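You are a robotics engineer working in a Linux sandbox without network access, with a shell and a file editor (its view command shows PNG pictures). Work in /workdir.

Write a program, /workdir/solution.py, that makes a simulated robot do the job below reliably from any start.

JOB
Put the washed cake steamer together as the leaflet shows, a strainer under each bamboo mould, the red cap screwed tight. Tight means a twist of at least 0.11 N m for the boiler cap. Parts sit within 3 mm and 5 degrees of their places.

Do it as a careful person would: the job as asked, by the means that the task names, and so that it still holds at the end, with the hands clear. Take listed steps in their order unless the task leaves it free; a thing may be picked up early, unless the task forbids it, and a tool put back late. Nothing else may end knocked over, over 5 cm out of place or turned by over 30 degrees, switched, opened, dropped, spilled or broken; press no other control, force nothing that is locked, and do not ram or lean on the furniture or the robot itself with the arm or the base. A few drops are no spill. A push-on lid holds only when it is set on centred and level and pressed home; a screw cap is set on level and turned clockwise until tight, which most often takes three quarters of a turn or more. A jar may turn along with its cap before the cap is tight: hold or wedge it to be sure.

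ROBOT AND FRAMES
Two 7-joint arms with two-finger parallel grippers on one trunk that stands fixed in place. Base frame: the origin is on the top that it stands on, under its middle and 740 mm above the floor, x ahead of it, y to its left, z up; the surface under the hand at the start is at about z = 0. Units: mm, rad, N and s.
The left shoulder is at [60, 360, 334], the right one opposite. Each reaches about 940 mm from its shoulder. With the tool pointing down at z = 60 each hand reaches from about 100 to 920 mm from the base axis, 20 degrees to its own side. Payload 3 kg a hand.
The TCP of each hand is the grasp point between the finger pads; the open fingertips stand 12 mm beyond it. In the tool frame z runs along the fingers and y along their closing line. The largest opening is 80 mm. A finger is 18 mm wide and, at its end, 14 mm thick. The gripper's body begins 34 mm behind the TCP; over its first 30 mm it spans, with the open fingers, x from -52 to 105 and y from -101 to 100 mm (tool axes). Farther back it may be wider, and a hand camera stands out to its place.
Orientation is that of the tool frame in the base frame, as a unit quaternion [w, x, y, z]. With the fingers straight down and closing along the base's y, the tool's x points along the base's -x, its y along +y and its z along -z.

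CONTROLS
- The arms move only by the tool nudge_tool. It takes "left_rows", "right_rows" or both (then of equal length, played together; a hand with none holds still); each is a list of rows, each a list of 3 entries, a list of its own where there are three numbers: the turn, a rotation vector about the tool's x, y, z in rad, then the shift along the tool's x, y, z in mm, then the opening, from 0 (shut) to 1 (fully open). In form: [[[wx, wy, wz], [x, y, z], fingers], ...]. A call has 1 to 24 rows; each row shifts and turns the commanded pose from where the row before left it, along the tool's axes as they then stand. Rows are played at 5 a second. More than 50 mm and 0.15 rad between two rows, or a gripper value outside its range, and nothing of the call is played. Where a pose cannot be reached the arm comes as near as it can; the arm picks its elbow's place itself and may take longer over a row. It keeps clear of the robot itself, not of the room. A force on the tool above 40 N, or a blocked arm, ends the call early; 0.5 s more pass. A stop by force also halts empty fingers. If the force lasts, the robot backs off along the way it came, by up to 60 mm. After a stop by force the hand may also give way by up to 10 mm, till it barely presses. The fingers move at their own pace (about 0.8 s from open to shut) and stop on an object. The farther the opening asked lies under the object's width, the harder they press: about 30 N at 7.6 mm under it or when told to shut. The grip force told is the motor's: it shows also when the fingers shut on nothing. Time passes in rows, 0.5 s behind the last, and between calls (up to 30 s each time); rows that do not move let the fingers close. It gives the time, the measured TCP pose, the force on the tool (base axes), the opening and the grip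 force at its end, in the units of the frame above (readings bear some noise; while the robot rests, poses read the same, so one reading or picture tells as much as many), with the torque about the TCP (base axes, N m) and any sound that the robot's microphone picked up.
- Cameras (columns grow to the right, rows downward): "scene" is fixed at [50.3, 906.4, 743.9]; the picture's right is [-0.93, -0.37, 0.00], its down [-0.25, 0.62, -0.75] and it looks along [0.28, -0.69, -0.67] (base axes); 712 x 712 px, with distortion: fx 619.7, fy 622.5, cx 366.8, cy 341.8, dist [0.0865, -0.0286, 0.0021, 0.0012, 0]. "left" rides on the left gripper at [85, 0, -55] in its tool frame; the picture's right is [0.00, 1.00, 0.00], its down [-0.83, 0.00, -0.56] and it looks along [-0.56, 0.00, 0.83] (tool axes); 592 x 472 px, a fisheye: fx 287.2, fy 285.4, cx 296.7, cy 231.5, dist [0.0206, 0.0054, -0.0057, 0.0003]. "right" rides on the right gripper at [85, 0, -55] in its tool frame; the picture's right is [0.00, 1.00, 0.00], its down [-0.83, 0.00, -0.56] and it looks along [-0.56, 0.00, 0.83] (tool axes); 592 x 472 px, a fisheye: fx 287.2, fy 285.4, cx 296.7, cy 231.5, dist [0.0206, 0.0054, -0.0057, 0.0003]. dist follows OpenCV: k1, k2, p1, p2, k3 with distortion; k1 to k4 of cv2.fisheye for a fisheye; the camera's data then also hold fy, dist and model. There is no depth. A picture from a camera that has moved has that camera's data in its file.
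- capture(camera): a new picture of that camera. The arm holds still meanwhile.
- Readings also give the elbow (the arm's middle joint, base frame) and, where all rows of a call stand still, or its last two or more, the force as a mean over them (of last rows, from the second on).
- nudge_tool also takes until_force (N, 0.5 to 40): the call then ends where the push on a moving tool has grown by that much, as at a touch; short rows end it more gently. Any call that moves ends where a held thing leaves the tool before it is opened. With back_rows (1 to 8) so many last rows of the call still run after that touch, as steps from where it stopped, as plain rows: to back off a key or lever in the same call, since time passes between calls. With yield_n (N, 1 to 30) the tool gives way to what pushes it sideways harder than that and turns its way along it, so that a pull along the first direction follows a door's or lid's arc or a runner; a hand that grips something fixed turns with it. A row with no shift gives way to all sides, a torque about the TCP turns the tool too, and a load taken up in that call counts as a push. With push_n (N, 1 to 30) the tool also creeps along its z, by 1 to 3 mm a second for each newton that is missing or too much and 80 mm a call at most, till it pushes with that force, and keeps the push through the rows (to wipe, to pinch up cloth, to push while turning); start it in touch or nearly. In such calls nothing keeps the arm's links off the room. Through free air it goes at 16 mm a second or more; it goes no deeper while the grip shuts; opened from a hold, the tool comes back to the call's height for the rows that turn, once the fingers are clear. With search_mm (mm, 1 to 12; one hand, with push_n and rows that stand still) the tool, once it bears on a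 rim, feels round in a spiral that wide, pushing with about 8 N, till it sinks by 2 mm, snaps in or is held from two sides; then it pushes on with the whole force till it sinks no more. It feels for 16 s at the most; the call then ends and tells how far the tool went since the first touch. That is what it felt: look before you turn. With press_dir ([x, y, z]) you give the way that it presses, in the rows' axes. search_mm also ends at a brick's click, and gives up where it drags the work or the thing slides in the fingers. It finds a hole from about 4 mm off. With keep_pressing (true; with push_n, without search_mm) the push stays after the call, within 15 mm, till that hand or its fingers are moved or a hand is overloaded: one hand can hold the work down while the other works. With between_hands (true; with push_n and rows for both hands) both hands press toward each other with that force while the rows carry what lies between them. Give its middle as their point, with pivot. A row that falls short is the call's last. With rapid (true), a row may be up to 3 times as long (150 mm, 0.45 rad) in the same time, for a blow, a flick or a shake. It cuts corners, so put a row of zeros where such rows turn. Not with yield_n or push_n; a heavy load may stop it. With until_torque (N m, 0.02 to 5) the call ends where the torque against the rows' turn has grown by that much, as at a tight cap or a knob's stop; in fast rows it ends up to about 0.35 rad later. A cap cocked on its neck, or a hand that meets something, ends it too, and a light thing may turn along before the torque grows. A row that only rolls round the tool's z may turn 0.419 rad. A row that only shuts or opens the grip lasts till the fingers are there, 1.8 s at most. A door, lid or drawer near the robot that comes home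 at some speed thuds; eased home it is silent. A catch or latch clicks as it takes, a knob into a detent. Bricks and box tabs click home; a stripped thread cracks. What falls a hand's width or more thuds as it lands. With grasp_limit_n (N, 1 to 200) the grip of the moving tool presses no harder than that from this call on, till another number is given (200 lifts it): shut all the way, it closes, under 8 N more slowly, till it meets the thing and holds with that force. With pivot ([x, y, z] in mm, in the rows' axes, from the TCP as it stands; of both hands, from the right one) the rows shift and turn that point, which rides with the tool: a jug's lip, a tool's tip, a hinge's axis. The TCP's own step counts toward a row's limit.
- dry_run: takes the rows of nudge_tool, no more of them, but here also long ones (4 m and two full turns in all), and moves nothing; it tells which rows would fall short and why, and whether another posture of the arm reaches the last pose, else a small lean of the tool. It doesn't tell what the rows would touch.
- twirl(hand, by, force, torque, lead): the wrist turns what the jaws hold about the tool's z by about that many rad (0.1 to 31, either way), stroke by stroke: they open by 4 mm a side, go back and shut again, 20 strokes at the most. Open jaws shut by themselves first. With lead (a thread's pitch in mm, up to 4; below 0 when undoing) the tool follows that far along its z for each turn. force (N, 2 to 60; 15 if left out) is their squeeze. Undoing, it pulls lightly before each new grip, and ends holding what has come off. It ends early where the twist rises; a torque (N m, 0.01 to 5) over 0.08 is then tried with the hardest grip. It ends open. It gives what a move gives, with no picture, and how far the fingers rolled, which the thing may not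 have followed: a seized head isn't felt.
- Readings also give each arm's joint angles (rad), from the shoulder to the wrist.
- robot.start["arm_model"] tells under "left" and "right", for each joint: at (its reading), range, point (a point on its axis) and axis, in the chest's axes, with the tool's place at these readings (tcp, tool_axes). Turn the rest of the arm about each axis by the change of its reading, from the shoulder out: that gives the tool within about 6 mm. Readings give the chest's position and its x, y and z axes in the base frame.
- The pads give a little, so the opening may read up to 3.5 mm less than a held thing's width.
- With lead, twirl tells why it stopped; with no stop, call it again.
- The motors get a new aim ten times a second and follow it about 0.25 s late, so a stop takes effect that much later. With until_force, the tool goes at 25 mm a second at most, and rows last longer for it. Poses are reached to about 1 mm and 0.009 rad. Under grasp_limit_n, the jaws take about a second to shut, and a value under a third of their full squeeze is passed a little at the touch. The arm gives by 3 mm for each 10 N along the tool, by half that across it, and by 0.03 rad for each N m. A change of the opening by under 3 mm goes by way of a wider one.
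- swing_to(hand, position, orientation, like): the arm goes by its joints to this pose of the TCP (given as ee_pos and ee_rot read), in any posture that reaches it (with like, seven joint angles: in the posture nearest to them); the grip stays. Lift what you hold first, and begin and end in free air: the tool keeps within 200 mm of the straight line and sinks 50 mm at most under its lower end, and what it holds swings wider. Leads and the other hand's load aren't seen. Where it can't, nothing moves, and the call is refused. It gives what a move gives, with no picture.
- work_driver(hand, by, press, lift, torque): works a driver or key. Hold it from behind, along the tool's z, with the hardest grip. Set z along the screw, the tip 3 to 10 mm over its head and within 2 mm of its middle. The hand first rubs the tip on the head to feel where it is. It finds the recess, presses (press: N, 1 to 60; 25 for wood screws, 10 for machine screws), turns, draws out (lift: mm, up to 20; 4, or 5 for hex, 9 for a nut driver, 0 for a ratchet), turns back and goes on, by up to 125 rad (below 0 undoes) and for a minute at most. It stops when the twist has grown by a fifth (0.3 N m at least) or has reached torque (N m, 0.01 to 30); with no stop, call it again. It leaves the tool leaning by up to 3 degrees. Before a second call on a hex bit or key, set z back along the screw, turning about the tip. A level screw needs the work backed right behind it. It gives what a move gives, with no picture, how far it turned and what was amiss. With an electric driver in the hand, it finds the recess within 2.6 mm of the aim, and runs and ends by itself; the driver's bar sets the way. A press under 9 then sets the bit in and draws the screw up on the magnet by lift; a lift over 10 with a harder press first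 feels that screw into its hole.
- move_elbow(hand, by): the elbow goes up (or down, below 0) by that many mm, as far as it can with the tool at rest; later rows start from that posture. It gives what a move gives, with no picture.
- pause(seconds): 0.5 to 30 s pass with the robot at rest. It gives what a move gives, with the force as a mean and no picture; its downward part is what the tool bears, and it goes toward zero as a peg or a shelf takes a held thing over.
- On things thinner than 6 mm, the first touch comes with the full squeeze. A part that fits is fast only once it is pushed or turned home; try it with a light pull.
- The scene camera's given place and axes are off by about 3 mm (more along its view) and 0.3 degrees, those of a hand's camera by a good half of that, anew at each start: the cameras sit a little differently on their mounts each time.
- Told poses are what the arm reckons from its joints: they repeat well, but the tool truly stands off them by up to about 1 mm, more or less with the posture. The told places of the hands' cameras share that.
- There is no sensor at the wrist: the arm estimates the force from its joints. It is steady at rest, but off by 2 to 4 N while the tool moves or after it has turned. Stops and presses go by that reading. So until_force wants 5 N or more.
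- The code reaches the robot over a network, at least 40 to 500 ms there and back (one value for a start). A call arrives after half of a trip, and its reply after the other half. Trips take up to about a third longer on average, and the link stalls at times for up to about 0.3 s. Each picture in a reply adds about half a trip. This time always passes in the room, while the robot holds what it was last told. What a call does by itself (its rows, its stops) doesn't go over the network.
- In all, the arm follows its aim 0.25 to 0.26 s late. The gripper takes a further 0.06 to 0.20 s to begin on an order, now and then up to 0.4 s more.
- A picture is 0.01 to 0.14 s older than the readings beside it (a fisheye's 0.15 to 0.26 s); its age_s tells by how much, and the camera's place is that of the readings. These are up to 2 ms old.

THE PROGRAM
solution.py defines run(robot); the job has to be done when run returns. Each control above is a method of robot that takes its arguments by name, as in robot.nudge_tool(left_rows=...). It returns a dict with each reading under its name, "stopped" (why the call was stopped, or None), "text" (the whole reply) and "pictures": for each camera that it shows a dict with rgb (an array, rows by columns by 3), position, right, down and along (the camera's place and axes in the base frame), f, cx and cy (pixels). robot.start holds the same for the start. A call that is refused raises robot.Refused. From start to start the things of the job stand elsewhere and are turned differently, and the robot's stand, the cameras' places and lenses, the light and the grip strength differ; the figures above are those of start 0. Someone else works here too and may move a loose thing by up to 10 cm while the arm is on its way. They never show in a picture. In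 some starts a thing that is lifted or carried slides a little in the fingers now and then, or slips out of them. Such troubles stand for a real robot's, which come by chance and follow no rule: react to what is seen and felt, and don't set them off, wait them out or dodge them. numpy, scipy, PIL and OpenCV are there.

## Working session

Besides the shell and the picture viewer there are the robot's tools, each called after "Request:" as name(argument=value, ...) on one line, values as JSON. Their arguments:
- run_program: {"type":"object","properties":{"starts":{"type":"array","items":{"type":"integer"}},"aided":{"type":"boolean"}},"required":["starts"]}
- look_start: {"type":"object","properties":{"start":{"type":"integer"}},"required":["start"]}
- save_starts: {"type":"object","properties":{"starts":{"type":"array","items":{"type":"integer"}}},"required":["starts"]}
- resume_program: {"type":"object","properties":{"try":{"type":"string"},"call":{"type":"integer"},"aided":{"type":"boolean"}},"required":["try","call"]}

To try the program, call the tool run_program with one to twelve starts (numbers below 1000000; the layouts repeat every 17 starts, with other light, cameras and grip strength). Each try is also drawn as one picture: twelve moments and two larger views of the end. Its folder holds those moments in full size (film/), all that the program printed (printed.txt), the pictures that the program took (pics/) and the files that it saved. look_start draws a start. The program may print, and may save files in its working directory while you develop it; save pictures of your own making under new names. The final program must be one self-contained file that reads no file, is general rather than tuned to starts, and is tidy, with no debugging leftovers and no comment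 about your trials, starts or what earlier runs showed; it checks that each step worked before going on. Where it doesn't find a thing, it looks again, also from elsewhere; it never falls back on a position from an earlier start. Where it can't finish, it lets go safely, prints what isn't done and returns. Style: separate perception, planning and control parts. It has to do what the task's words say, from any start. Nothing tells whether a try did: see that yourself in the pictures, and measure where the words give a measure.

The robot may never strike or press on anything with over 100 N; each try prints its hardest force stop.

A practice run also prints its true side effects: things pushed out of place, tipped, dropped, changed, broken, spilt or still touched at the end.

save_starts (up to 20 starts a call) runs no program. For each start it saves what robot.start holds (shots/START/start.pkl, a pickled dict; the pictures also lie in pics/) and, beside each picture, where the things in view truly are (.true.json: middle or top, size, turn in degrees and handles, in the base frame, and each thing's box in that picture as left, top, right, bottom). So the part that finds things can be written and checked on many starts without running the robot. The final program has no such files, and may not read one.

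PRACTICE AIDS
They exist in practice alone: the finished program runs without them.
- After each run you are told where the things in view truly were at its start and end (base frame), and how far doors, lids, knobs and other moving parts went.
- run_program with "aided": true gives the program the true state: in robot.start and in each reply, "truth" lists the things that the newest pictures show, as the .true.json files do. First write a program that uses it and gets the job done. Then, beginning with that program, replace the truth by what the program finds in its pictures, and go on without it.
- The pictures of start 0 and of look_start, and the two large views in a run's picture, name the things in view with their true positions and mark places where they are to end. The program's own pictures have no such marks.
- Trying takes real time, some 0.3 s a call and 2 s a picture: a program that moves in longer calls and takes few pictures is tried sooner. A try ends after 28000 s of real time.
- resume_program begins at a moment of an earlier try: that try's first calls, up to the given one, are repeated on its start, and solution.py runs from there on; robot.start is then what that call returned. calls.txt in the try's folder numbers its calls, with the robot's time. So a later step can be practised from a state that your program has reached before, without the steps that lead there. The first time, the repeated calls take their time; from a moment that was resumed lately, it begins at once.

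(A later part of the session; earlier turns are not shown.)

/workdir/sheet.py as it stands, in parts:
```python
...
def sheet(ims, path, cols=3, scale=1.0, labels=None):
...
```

```bash
cd /workdir && cat geo.py sheet.py explore_base.py && cat solution.py | head -80 && cat shots/4/pics/*scene.true.json | head -150
```

```text
import numpy as np, cv2, pickle
from sheet import sheet
class Cam:
    def __init__(s,p):
        s.rgb=p['rgb']; s.pos=np.array(p['position'],float)
        R=np.array([p['right'],p['down'],p['along']],float); u,_,v=np.linalg.svd(R); s.R=u@v
        s.f=np.array([p['f'],p.get('fy',p['f'])]); s.c=np.array([p['cx'],p['cy']]); s.d=np.array(p['dist'],float); s.fish=p['model']=='fisheye'
    def proj(s,P):
        q=(np.asarray(P,float)-s.pos)@s.R.T
        x,y,z=q[...,0],q[...,1],q[...,2]
        if s.fish:
            r=np.hypot(x,y)+1e-9; t=np.arctan2(r,z); k=s.d
            td=t*(1+k[0]*t**2+k[1]*t**4+k[2]*t**6+k[3]*t**8)
            return np.stack([x*td/r,y*td/r],-1)*s.f+s.c
        x=x/z;y=y/z; r2=x*x+y*y; k1,k2,p1,p2,k3=s.d
        g=1+k1*r2+k2*r2**2+k3*r2**3
        return np.stack([x*g+2*p1*x*y+p2*(r2+2*x*x),y*g+p1*(r2+2*y*y)+2*p2*x*y],-1)*s.f+s.c
    def ray(s,uv):
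        m=(np.asarray(uv,float)-s.c)/s.f
        if s.fish:
            td=np.linalg.norm(m,axis=-1,keepdims=True)+1e-9; t=td.copy(); k=s.d
            for _ in range(8): t=td/(1+k[0]*t**2+k[1]*t**4+k[2]*t**6+k[3]*t**8)
            q=np.concatenate([m/td*np.sin(t),np.cos(t)],-1)
        else:
            n=cv2.undistortPoints(m.reshape(-1,1,2),np.eye(3),s.d).reshape(m.shape)
            q=np.concatenate([n,np.ones_like(n[...,:1])],-1); q/=np.linalg.norm(q,axis=-1,keepdims=True)
        return q@s.R
    def onz(s,uv,z):
        d=s.ray(uv); return s.pos+d*((z-s.pos[2])/d[...,2:3])
    def plane(s,o,ex,ey,w,h,res):
        a=np.arange(0,w,res); b=np.arange(0,h,res)
        P=np.asarray(o,float)+a[None,:,None]*np.asarray(ex,float)+b[:,None,None]*np.asarray(ey,float)
        uv=s.proj(P).astype(np.float32)
        return cv2.remap(s.rgb,uv[...,0],uv[...,1],cv2.INTER_CUBIC)
def tri(cams,uvs):
    A=np.zeros((3,3));b=np.zeros(3)
    for c,uv in zip(cams,uvs):
        d=c.ray(uv); M=np.eye(3)-np.outer(d,d); A+=M; b+=M@c.pos
    p=np.linalg.solve(A,b)
    return p,[np.round(c.proj(p)-uv,1) for c,uv in zip(cams,uvs)]
def grid(im,res,x0,y0,step=10):
    im=im.copy(); H,W=im.shape[:2]
    for k in np.arange(np.ceil(x0/step)*step,x0+W*res,step):
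        u=int(round((k-x0)/res)); ov=im[:,u:u+1]; ov[:]=(ov*0.6+np.array([0,100,100])).astype(np.uint8); cv2.putText(im,'%g'%k,(u+2,12),0,0.4,(255,255,0),1)
    for k in np.arange(np.ceil(y0/step)*step,y0+H*res,step):
        v=int(round((k-y0)/res)); ov=im[v:v+1]; ov[:]=(ov*0.6+np.array([0,100,100])).astype(np.uint8); cv2.putText(im,'%g'%k,(2,v-2),0,0.4,(255,255,0),1)
    return im
import cv2, numpy as np
def sheet(ims, path, cols=3, scale=1.0, labels=None):
    out=[]
    H=max(i.shape[0] for i in ims); W=max(i.shape[1] for i in ims)
    for k,im in enumerate(ims):
        c=np.zeros((H,W,3),np.uint8); 
        if im.ndim==2: im=np.dstack([im]*3)
        c[:im.shape[0],:im.shape[1]]=im
        if scale!=1: c=cv2.resize(c,None,fx=scale,fy=scale,interpolation=cv2.INTER_CUBIC if scale>1 else cv2.INTER_AREA)
        cv2.putText(c,str(k if labels is None else labels[k]),(5,18),0,0.55,(255,255,0),2)
        out.append(c)
    while len(out)%cols: out.append(np.zeros_like(out[0]))
    cv2.imwrite(path,np.vstack([np.hstack(out[k:k+cols]) for k in range(0,len(out),cols)])[:,:,::-1])
import numpy as np, time, pickle
from scipy.spatial.transform import Rotation as Rot

def quat(q): return Rot.from_quat([q[1],q[2],q[3],q[0]]).as_matrix()
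def down(yaw, pitch=0.0):
    return Rot.from_euler('z',yaw).as_matrix() @ np.diag([-1.,1,-1]) @ Rot.from_euler('y',pitch).as_matrix()
class R:
    def __init__(s,robot): s.r=robot; s.st=robot.start; s.log=[]
    def pose(s,h): return np.array(s.st[h+'_ee_pos']), quat(s.st[h+'_ee_rot'])
    def rows(s,h,p,Rm,g,step=40,ang=0.12):
        p0,R0=s.pose(h); p=np.array(p,float)
        rv=Rot.from_matrix(R0.T@Rm).as_rotvec()
        n=int(max(1,np.ceil(np.linalg.norm(p-p0)/step),np.ceil(np.linalg.norm(rv)/ang)))
        out=[]
        for i in range(n):
            Ri=R0@Rot.from_rotvec(rv*i/n).as_matrix()
            out.append([(rv/n).tolist(),(Ri.T@(p-p0)/n).tolist(),g])
        return out
    def go(s,h,p,Rm,g=1.0,**kw):
        rows=s.rows(h,p,Rm,g)
        for k in range(0,len(rows),24):
            t=time.time()
            s.st=s.r.nudge_tool(**{h+'_rows':rows[k:k+24]},**kw)
            print('go',h,p,s.st['time'],s.st[h+'_ee_pos'],s.st[h+'_ee_rot'],s.st[h+'_joint angles'],s.st['stopped'])
    def cap(s,c):
        t=time.time(); r=s.r.capture(camera=c); s.log.append((c,r['pictures'][c],{k:v for k,v in s.st.items() if k!='pictures'},r.get('truth'))); pickle.dump(s.log,open('log.pkl','wb')); return r

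import numpy as np, time, pickle
from scipy.spatial.transform import Rotation as Rot

def quat(q): return Rot.from_quat([q[1],q[2],q[3],q[0]]).as_matrix()
def down(yaw, pitch=0.0):
    return Rot.from_euler('z',yaw).as_matrix() @ np.diag([-1.,1,-1]) @ Rot.from_euler('y',pitch).as_matrix()
class R:
    def __init__(s,robot): s.r=robot; s.st=robot.start; s.log=[]
    def pose(s,h): return np.array(s.st[h+'_ee_pos']), quat(s.st[h+'_ee_rot'])
    def rows(s,h,p,Rm,g,step=40,ang=0.12):
        p0,R0=s.pose(h); p=np.array(p,float)
        rv=Rot.from_matrix(R0.T@Rm).as_rotvec()
        n=int(max(1,np.ceil(np.linalg.norm(p-p0)/step),np.ceil(np.linalg.norm(rv)/ang)))
        out=[]
        for i in range(n):
            Ri=R0@Rot.from_rotvec(rv*i/n).as_matrix()
            out.append([(rv/n).tolist(),(Ri.T@(p-p0)/n).tolist(),g])
        return out
    def go(s,h,p,Rm,g=1.0,**kw):
        rows=s.rows(h,p,Rm,g)
        for k in range(0,len(rows),24):
            t=time.time()
            s.st=s.r.nudge_tool(**{h+'_rows':rows[k:k+24]},**kw)
            print('go',h,p,s.st['time'],s.st[h+'_ee_pos'],s.st[h+'_ee_rot'],s.st[h+'_joint angles'],s.st['stopped'])
    def cap(s,c):
        t=time.time(); r=s.r.capture(camera=c); s.log.append((c,r['pictures'][c],{k:v for k,v in s.st.items() if k!='pictures'},r.get('truth'))); pickle.dump(s.log,open('log.pkl','wb')); return r


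def brief(st,h):
    keys=['ee_pos','wrist_force','mean force','ft_torque','width']
    extra=[l for l in st['text'].split('\n') if not l.startswith(('chest','left','right_','time','right joints'))]
    yaw=np.degrees(np.arctan2(*quat(st[h+'_ee_rot'])[:2,1][::-1]))-90
    return ' '.join(str(st.get(h+'_'+k)) for k in ['time']*0+keys)+' yaw %.1f t %.1f '%(yaw,st['time'])+' | '.join(extra)[:260]
def run(robot):
    r=R(robot); h='right'
    def nud(rows,**kw):
        r.st=robot.nudge_tool(**{h+'_rows':rows},**kw); print('nud',kw,brief(r.st,h))
        print('      TRUTH',[(x['centre'],x['yaw'],x['tilt'],x['foot_top_z']) for x in r.st['truth'] if x['name'] in('boiler cap','steamer boiler')])
    Z=[0,0,0]


    for j in range(3):
        nud([[Z,Z,0.7]])
        nud([[[0,0,-0.4],Z,0.7]]*9)
        nud([[Z,Z,0.0]])
        done=0
        for k in range(8):
            y0=quat(r.st[h+'_ee_rot'])
            n=int((3.6-done)/0.15+0.5)
            if n<1: break
            nud([[[0,0,0.15],[0,0,0.06],0.0]]*n,until_torque=[0.15,0.25,0.2][j])
            done+=Rot.from_matrix(y0.T@quat(r.st[h+'_ee_rot'])).as_rotvec()[2]%(2*np.pi)
            if not r.st['stopped']: break
    r.st=robot.twirl(hand=h,by=3.0,force=25,torque=0.2,lead=2.5); print('twirl',brief(r.st,h))
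    print('      TRUTH',[(x['centre'],x['yaw'],x['tilt'],x['foot_top_z']) for x in r.st['truth'] if x['name'] in('boiler cap','steamer boiler')])
    r.st=robot.twirl(hand=h,by=1.0,force=25,torque=0.2,lead=2.5); print('twirl',brief(r.st,h))
    print('      TRUTH',[(x['centre'],x['yaw'],x['tilt'],x['foot_top_z']) for x in r.st['truth'] if x['name'] in('boiler cap','steamer boiler')])
{"time_s": 0.0, "things": [{"name": "nozzle plate", "centre": [376.0, 348.0, 26.0], "size": [200.0, 162.0, 44.0], "yaw": -171.0, "tilt": 0, "foot_top_z": [4.0, 48.0], "box": [112, 288, 202, 398]}, {"name": "steam strainer", "centre": [300.0, 206.0, 14.0], "size": [32.0, 32.0, 19.0], "yaw": -138.0, "tilt": 0, "foot_top_z": [4.0, 23.0], "box": [218, 371, 237, 390]}, {"name": "bamboo mould", "centre": [282.0, -437.0, 42.0], "size": [45.0, 45.0, 75.0], "yaw": -7.0, "tilt": 0, "foot_top_z": [4.0, 79.0], "box": [562, 373, 599, 410]}, {"name": "steam strainer", "centre": [216.0, 349.0, 14.0], "size": [32.0, 32.0, 19.0], "yaw": -34.0, "tilt": 0, "foot_top_z": [4.0, 23.0], "box": [132, 415, 154, 434]}, {"name": "bamboo mould", "centre": [395.0, -383.0, 42.0], "size": [45.0, 45.0, 75.0], "yaw": -115.0, "tilt": 0, "foot_top_z": [4.0, 79.0], "box": [527, 313, 563, 351]}, {"name": "steam strainer", "centre": [175.0, 413.0, 14.0], "size": [32.0, 32.0, 19.0], "yaw": -78.0, "tilt": 0, "foot_top_z": [4.0, 23.0], "box": [91, 437, 114, 457]}, {"name": "bamboo mould", "centre": [379.0, -177.0, 42.0], "size": [45.0, 45.0, 75.0], "yaw": 155.0, "tilt": 0, "foot_top_z": [4.0, 79.0], "box": [420, 320, 448, 357]}, {"name": "steam strainer", "centre": [189.0, -57.0, 10.0], "size": [32.0, 32.0, 19.0], "yaw": 23.0, "tilt": 0, "foot_top_z": [0.0, 19.0], "box": [359, 432, 377, 452]}, {"name": "bamboo mould", "centre": [199.0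, -234.0, 42.0], "size": [45.0, 45.0, 75.0], "yaw": 174.0, "tilt": 0, "foot_top_z": [4.0, 79.0], "box": [453, 417, 485, 452]}, {"name": "boiler cap", "centre": [327.0, -268.0, 13.0], "size": [37.0, 37.0, 18.0], "yaw": 167.0, "tilt": 0, "foot_top_z": [4.0, 22.0], "box": [471, 360, 492, 382]}, {"name": "steamer leaflet", "centre": [638.0, 30.0, 133.0], "size": [420.0, 193.0, 265.0], "yaw": -89.0, "tilt": 0, "foot_top_z": [0.0, 265.0], "box": [197, 115, 445, 269]}, {"name": "steamer boiler", "centre": [335.0, 25.0, 57.0], "size": [270.0, 160.0, 113.0], "yaw": -90.0, "tilt": 0, "foot_top_z": [0.0, 113.0], "box": [242, 307, 399, 408]}, {"name": "mould tray", "centre": [326.0, -307.0, 7.0], "size": [320.0, 360.0, 14.0], "yaw": -93.0, "tilt": 0, "foot_top_z": [0.0, 14.0], "box": [413, 281, 596, 472]}]}
```

View /workdir/start0/pics/000_scene.png

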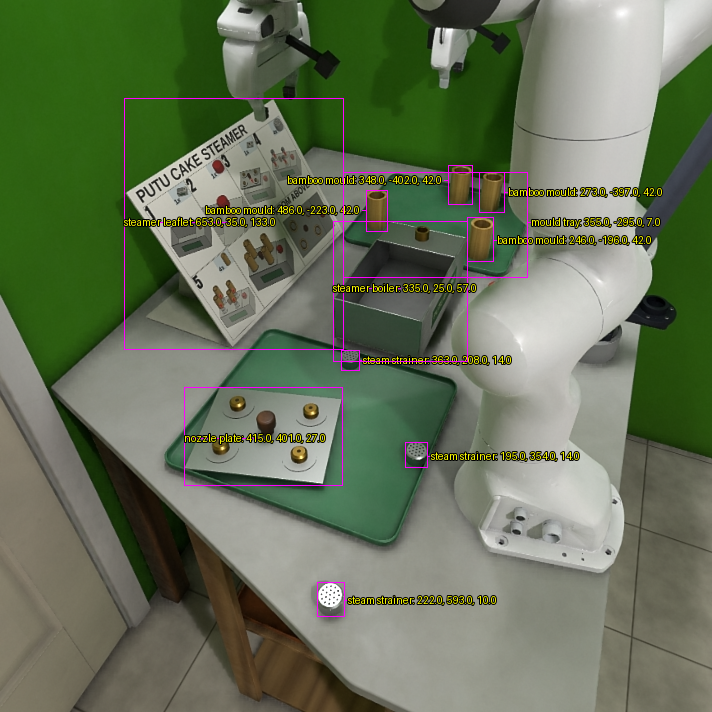

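```bash
cd /workdir && ls -la runs/004_start4 runs/005_start4 runs/005_start4/film | head -70; python3 -c "
import pickle,numpy as np
from sheet import sheet
L=pickle.load(open('runs/005_start4/log.pkl','rb'))
sheet([l[1]['rgb'] for l in L],'my/a.png',4,0.8)
L=pickle.load(open('runs/004_start4/log.pkl','rb'))
sheet([l[1]['rgb'] for l in L],'my/b.png',4,0.8)
"
```

```text
runs/004_start4:
total 18268
drwxr-xr-x 4 agent agent     4096 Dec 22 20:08 .
drwxr-xr-x 9 agent agent     4096 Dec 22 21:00 ..
-rw-r--r-- 1 agent agent      869 Jan  1  1970 calls.txt
drwxr-xr-x 2 agent agent     4096 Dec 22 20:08 film
-rw-r--r-- 1 agent agent  1102569 Jan  1  1970 film.png
-rw-r--r-- 1 agent agent 17571484 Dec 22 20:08 log.pkl
drwxr-xr-x 2 agent agent     4096 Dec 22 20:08 pics
-rw-r--r-- 1 agent agent     3393 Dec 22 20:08 printed.txt
-rw-r--r-- 1 agent agent     2617 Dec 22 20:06 solution.py

runs/005_start4:
total 14324
drwxr-xr-x 4 agent agent     4096 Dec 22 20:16 .
drwxr-xr-x 9 agent agent     4096 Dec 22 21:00 ..
-rw-r--r-- 1 agent agent     1237 Jan  1  1970 calls.txt
drwxr-xr-x 2 agent agent     4096 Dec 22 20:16 film
-rw-r--r-- 1 agent agent  1103611 Jan  1  1970 film.png
-rw-r--r-- 1 agent agent 13516170 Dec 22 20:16 log.pkl
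drwxr-xr-x 2 agent agent     4096 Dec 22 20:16 pics
-rw-r--r-- 1 agent agent    13988 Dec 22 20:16 printed.txt
-rw-r--r-- 1 agent agent     4300 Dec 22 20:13 solution.py

runs/005_start4/film:
total 2244
drwxr-xr-x 2 agent agent   4096 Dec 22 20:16 .
drwxr-xr-x 4 agent agent   4096 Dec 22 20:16 ..
-rw-r--r-- 1 agent agent 189496 Jan  1  1970 00_0s.png
-rw-r--r-- 1 agent agent 187779 Jan  1  1970 01_6s.png
-rw-r--r-- 1 agent agent 189690 Jan  1  1970 02_16s.png
-rw-r--r-- 1 agent agent 186450 Jan  1  1970 03_69s.png
-rw-r--r-- 1 agent agent 185572 Jan  1  1970 04_81s.png
-rw-r--r-- 1 agent agent 185146 Jan  1  1970 05_87s.png
-rw-r--r-- 1 agent agent 185630 Jan  1  1970 06_100s.png
-rw-r--r-- 1 agent agent 189831 Jan  1  1970 07_107s.png
-rw-r--r-- 1 agent agent 187803 Jan  1  1970 08_120s.png
-rw-r--r-- 1 agent agent 189102 Jan  1  1970 09_129s.png
-rw-r--r-- 1 agent agent 189964 Jan  1  1970 10_144s.png
-rw-r--r-- 1 agent agent 192560 Jan  1  1970 11_146s.png
```

View /workdir/my/a.png

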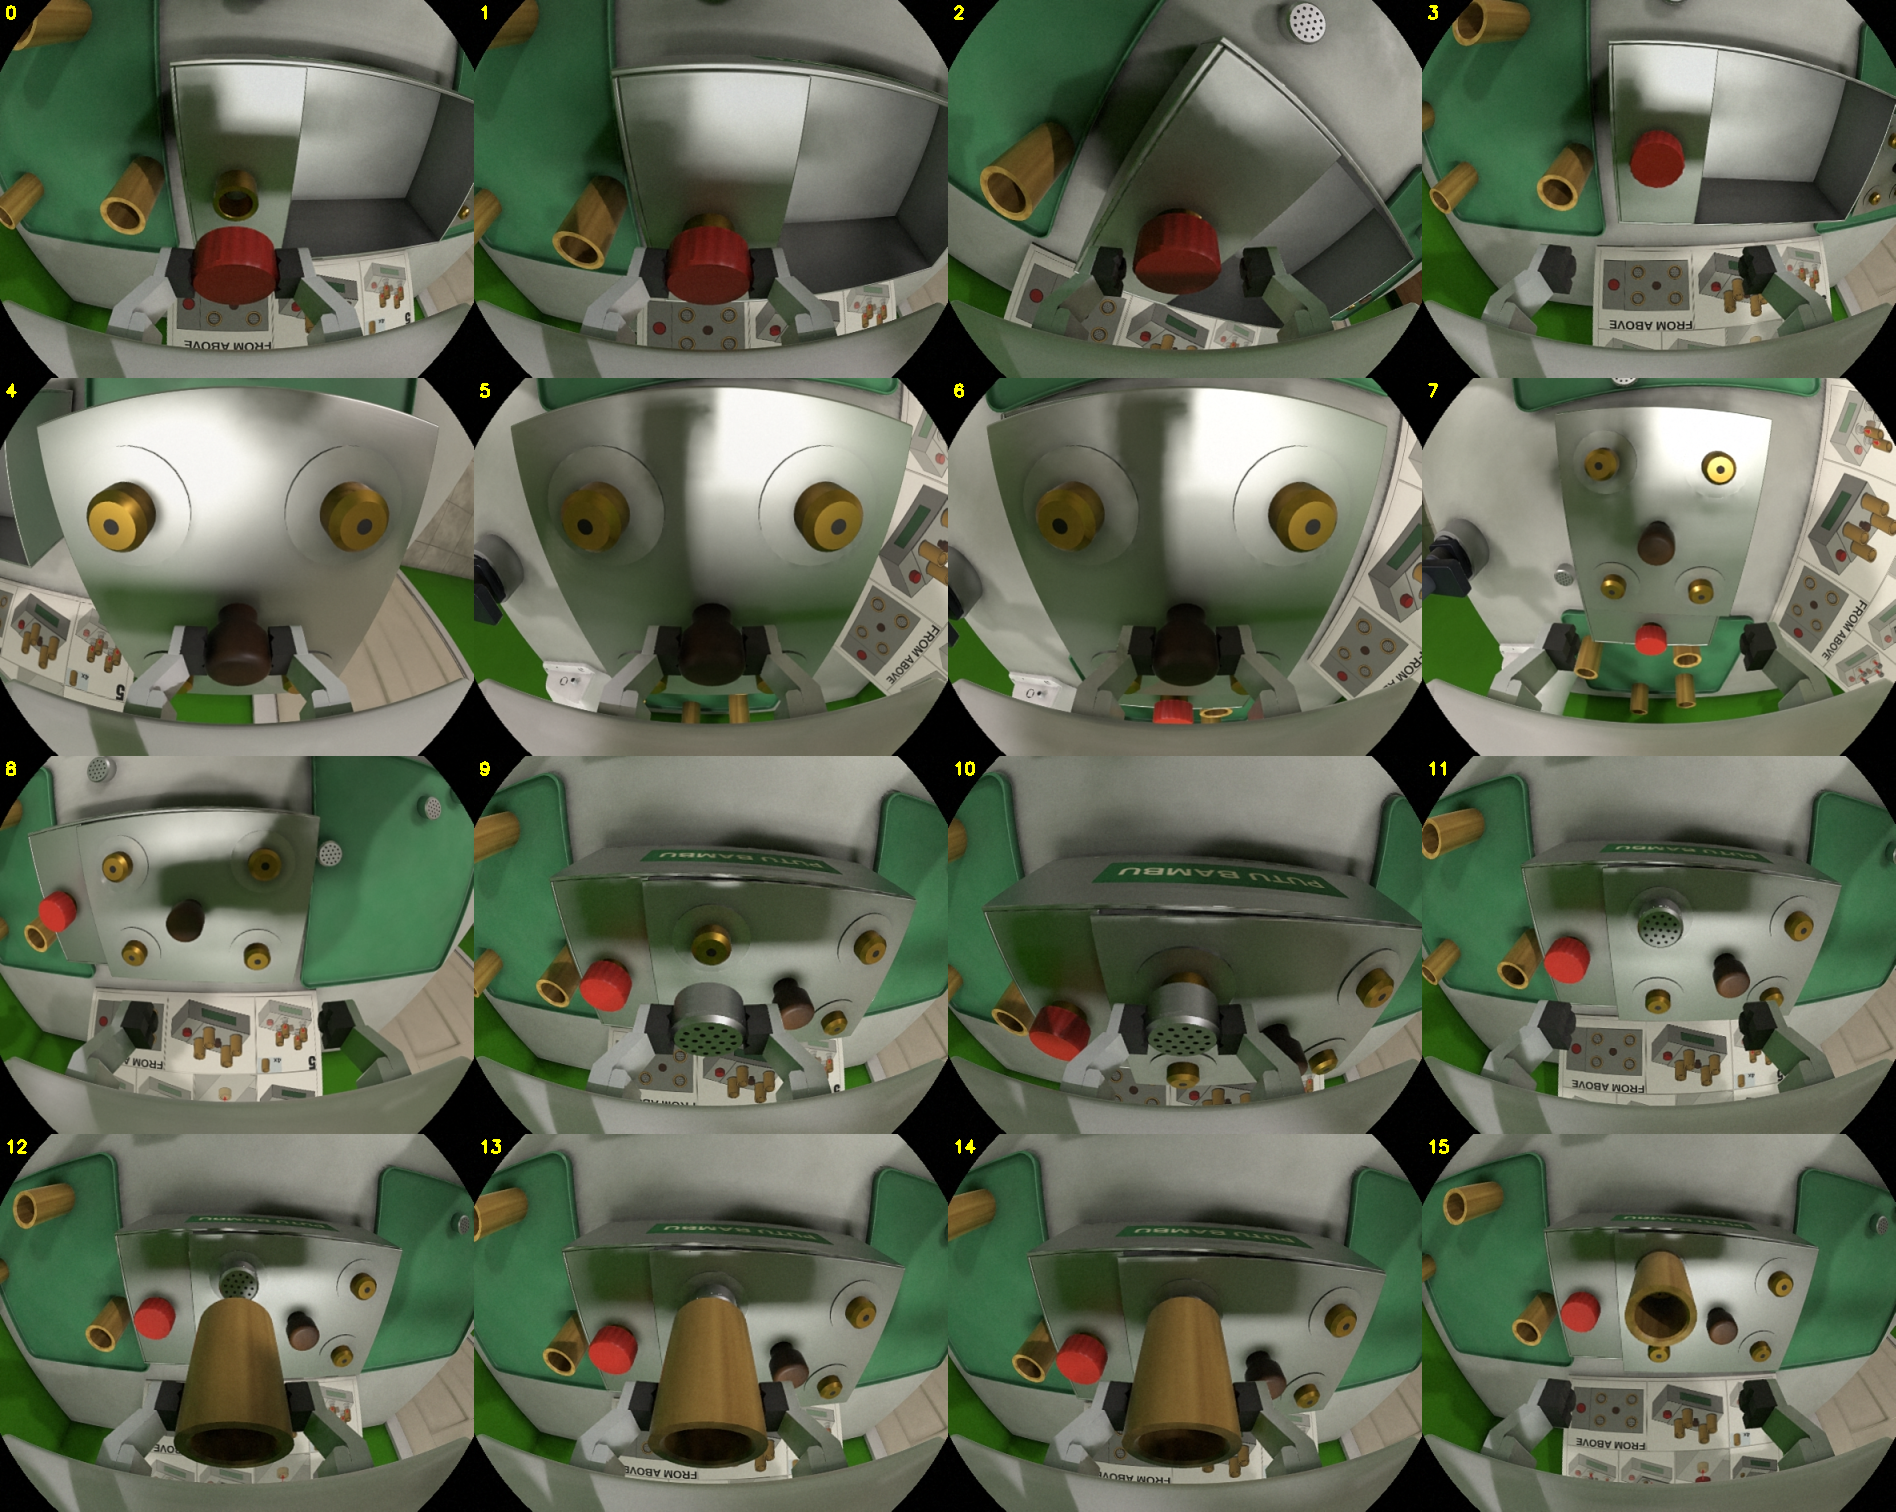

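View /workdir/my/b.png

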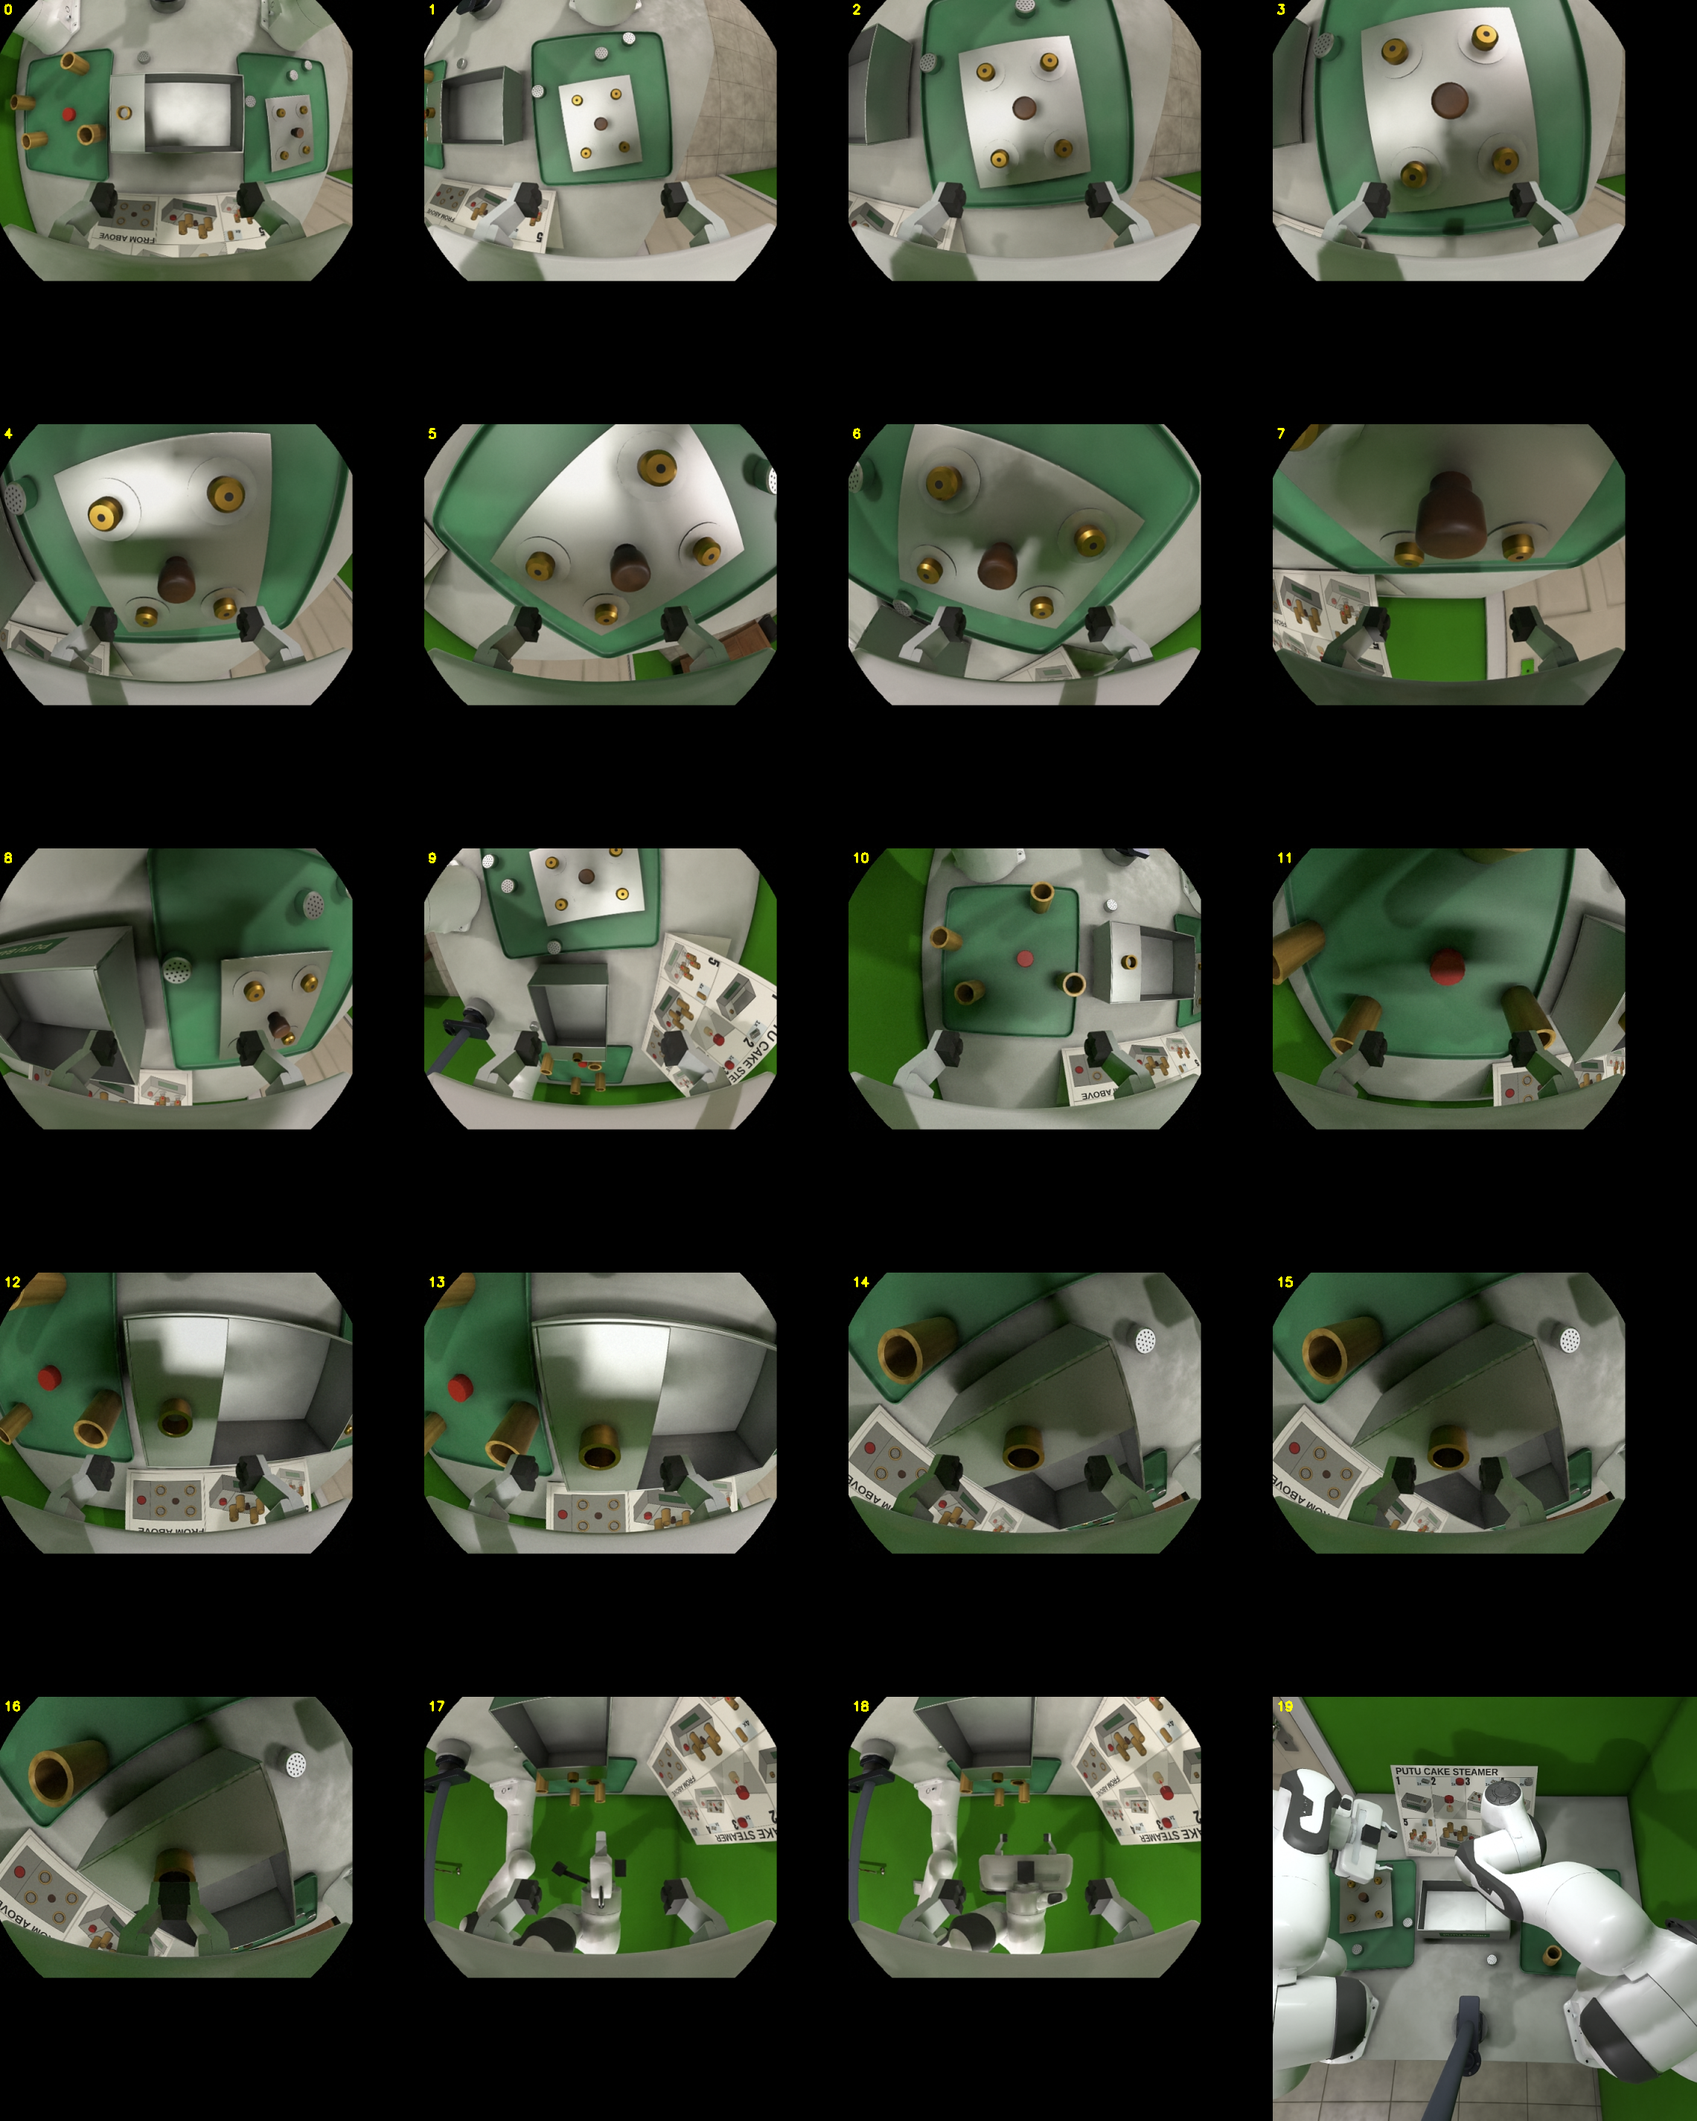

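```bash
cd /workdir && cat > layouts.py <<'EOF'
import json,glob,numpy as np
def layout(s):
    out=[]
    for f in sorted(glob.glob(f'/workdir/shots/{s}/pics/*.true.json')):
        for t in json.load(open(f))['things']:
            if not any(o['name']==t['name'] and np.allclose(o['centre'],t['centre'],atol=3) for o in out): out.append(t)
    return out
if __name__=='__main__':
    import pickle
    for s in range(17):
        L=layout(s); st=pickle.load(open(f'shots/{s}/start.pkl','rb'))
        def f(n,y=False): return ' '.join('(%d,%d%s%s)'%(t['centre'][0],t['centre'][1],'' if t['foot_top_z'][0] else '_',' y%d'%t['yaw'] if y else '') for t in L if n in t['name'])
        print(s,'B',f('steamer boiler'),'L',f('leaflet',1),'P',f('plate',1),'C',f('cap'),'\n   S',f('strainer'),'M',f('bamboo'),'\n   T',f('tray',1),'| hands',st['left_ee_pos'],st['right_ee_pos'],'scene',np.round(st['pictures']['scene']['position']), st['chest position'], st['arm_model']['left']['point'][0])
EOF
python3 layouts.py
```

```text
0 B (335,25_) L (653,35_ y-94) P (415,401 y-165) C (178,-85_) 
   S (195,354) (222,593_) (363,208) M (486,-223) (348,-402) (273,-397) (246,-196) 
   T (355,-295_ y-90) | hands [558.5, 43.2, 360.7] [392.8, -398.6, 285.1] scene [ 50. 906. 744.] [-0.1, -0.0, 334.1] [60.0, 360.0, 0.0]
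1 B (335,25_) L (670,46_ y-87) P (406,365 y-72) C (485,-55_) 
   S (205,404) (166,125_) (139,21_) (491,137_) M (242,-303) (389,-435) (489,72_) (305,-414) 
   T (348,-306_ y-89) | hands [665.6, 44.7, 305.4] [417.6, -309.5, 353.1] scene [ -31.  -13. 1079.] [0.2, 0.1, 333.8] [60.0, 360.0, 0.0]
2 B (335,-75_) L (670,-87_ y-91) P (409,249 y177) C (201,-175_) 
   S (228,209) (149,-24_) (154,35_) M (447,-533) (385,-438) (144,-100_) (238,-417) 
   T (339,-406_ y-87) | hands [482.0, -49.5, 378.3] [329.4, -426.1, 326.2] scene [115. 666. 772.] [-0.1, -0.1, 334.0] [60.0, 360.0, 0.0]
3 B (335,25_) L (645,72_ y-89) P (348,392 y173) C (407,-422) 
   S (180,117_) (268,285) (450,228) (280,560_) M (346,-200) (493,-387) (169,-43_) (303,-345) 
   T (355,-295_ y-90) | hands [483.7, 41.6, 375.2] [437.2, -426.3, 347.3] scene [ -65.  -70. 1171.] [-0.0, -0.0, 333.9] [60.0, 360.0, 0.0]
4 B (335,25_) L (638,30_ y-89) P (376,348 y-171) C (327,-268) 
   S (300,206) (216,349) (175,413) (189,-57_) M (282,-437) (395,-383) (379,-177) (199,-234) 
   T (326,-307_ y-93) | hands [570.7, 5.4, 280.7] [331.8, -353.9, 363.7] scene [ -36.  -62. 1100.] [-0.1, 0.0, 334.0] [60.0, 360.0, 0.0]
5 B (335,25_) L (670,45_ y-91) P (411,352 y-90) C (309,-319) 
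   S (189,464) (203,368) (212,262) (154,6_) M (475,4_) (467,-412) (323,-228) (204,-257) 
   T (323,-320_ y-94) | hands [670.2, 151.4, 272.7] [454.4, -363.2, 330.8] scene [150. 856. 667.] [-0.1, 0.1, 333.9] [60.0, 360.0, 0.0]
6 B (335,25_) L (657,-24_ y-85) P (420,345 y-90) C (202,-247) 
   S (316,552_) (152,115_) (196,372) (282,397) M (491,-33_) (275,-355) (460,-269) (384,-382) 
   T (355,-295_ y-90) | hands [564.2, 24.2, 283.0] [481.1, -358.2, 339.4] scene [-98.   8. 892.] [0.1, 0.1, 333.9] [60.0, 360.0, 0.0]
7 B (335,-175_) L (660,-149_ y-94) P (420,145 y-90) C (470,-240_) 
   S (115,143_) (297,136) (217,46) (506,-107_) M (311,-509) (445,-417) (139,-165_) (416,-642) 
   T (341,-527_ y-89) (355,145_ y-90) | hands [591.0, -28.9, 282.3] [404.3, -448.4, 371.9] scene [-156.  229.  962.] [0.1, -0.1, 333.9] [60.0, 360.0, 0.0]
8 B (335,25_) L (662,18_ y-91) P (420,345 y-90) C (254,-203) 
   S (308,426) (255,338) (486,84_) M (479,-293) (483,-414) (323,-311) (319,-416) 
   T (337,-300_ y-94) | hands [484.7, -9.3, 346.0] [373.6, -417.0, 329.4] scene [ 38. 816. 575.] [0.1, 0.1, 333.9] [60.0, 360.0, 0.0]
9 B (335,-75_) L (660,-96_ y-94) P (420,245 y-90) C (160,-113_) 
   S (240,110) (95,-17_) (499,-98_) (176,-32_) M (210,-279) (473,-425) (474,-174_) (332,-485) 
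   T (328,-405_ y-89) | hands [586.7, -47.1, 280.1] [438.1, -511.4, 370.7] scene [ -51.   -9. 1078.] [-0.1, -0.0, 334.0] [60.0, 360.0, 0.0]
10 B (335,25_) L (651,2_ y-91) P (418,309 y179) C (246,-409) 
   S (129,180_) (413,427) (240,261) M (232,-191) (451,-422) (496,-63_) (199,-273) 
   T (337,-302_ y-95) | hands [566.6, 14.7, 323.3] [432.0, -380.5, 332.0] scene [   8.  -33. 1144.] [-0.1, -0.0, 334.0] [60.0, 360.0, 0.0]
11 B (335,-175_) L (661,-166_ y-94) P (412,140 y-91) C (353,-644) 
   S (344,3) (244,350_) (117,-173_) (226,186) M (404,-442) (433,-640) (248,-446) (196,-564) 
   T (340,-526_ y-94) (347,141_ y-91) | hands [558.8, -77.4, 328.7] [451.9, -489.5, 344.8] scene [ -20.   64. 1140.] [-0.2, -0.0, 334.1] [60.0, 360.0, 0.0]
12 B (335,-175_) L (655,-159_ y-94) P (412,193 y-7) C (194,-451) 
   S (128,155_) (423,66) (203,-193_) (124,-104_) M (427,-385) (410,-515) (333,-386) (219,-365) 
   T (335,-497_ y-90) | hands [551.1, -96.5, 346.6] [402.0, -458.7, 341.9] scene [198. 604. 702.] [-0.1, -0.1, 334.0] [60.0, 360.0, 0.0]
13 B (335,-175_) L (658,-176_ y-91) P (403,180 y109) C (150,-99_) 
   S (232,359_) (494,28) (217,-105_) (317,11) M (392,-588) (476,-290_) (258,-441) (211,-580) 
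   T (319,-517_ y-98) (355,145_ y-90) | hands [483.4, -47.9, 360.7] [371.8, -559.6, 300.4] scene [-869. 2211. 1323.] [-0.1, 0.0, 333.9] [60.0, 360.0, 0.0]
14 B (335,25_) L (659,42_ y-86) P (414,369 y-74) C (422,-407) 
   S (226,442) (214,384) (195,242) M (497,-193) (236,-370) (406,-275) (497,-407) 
   T (347,-291_ y-91) | hands [539.0, -9.6, 278.4] [373.9, -308.6, 321.9] scene [-116.  -69. 1135.] [0.1, 0.0, 334.0] [60.0, 360.0, 0.0]
15 B (335,25_) L (658,62_ y-87) P (410,337 y-90) C (204,-275) 
   S (241,225) (278,360) (221,401) (156,130_) M (482,32_) (318,-371) (390,-210) (478,-271) 
   T (345,337_ y-90) (350,-288_ y-90) | hands [591.0, 165.9, 294.2] [561.8, -393.8, 376.2] scene [  63. -112. 1109.] [0.1, -0.2, 333.8] [60.0, 360.0, 0.0]
16 B (335,-175_) L (675,-201_ y-89) P (420,145 y-90) C (136,-489_) 
   S (386,282) (176,-233_) (121,245_) (171,-143_) M (189,-555) (463,-467) (480,-292_) (375,-572) 
   T (356,-516_ y-102) (355,145_ y-90) | hands [557.8, -45.8, 340.8] [453.2, -478.3, 367.4] scene [ -27.  -30. 1126.] [0.0, 0.0, 334.0] [60.0, 360.0, 0.0]
```

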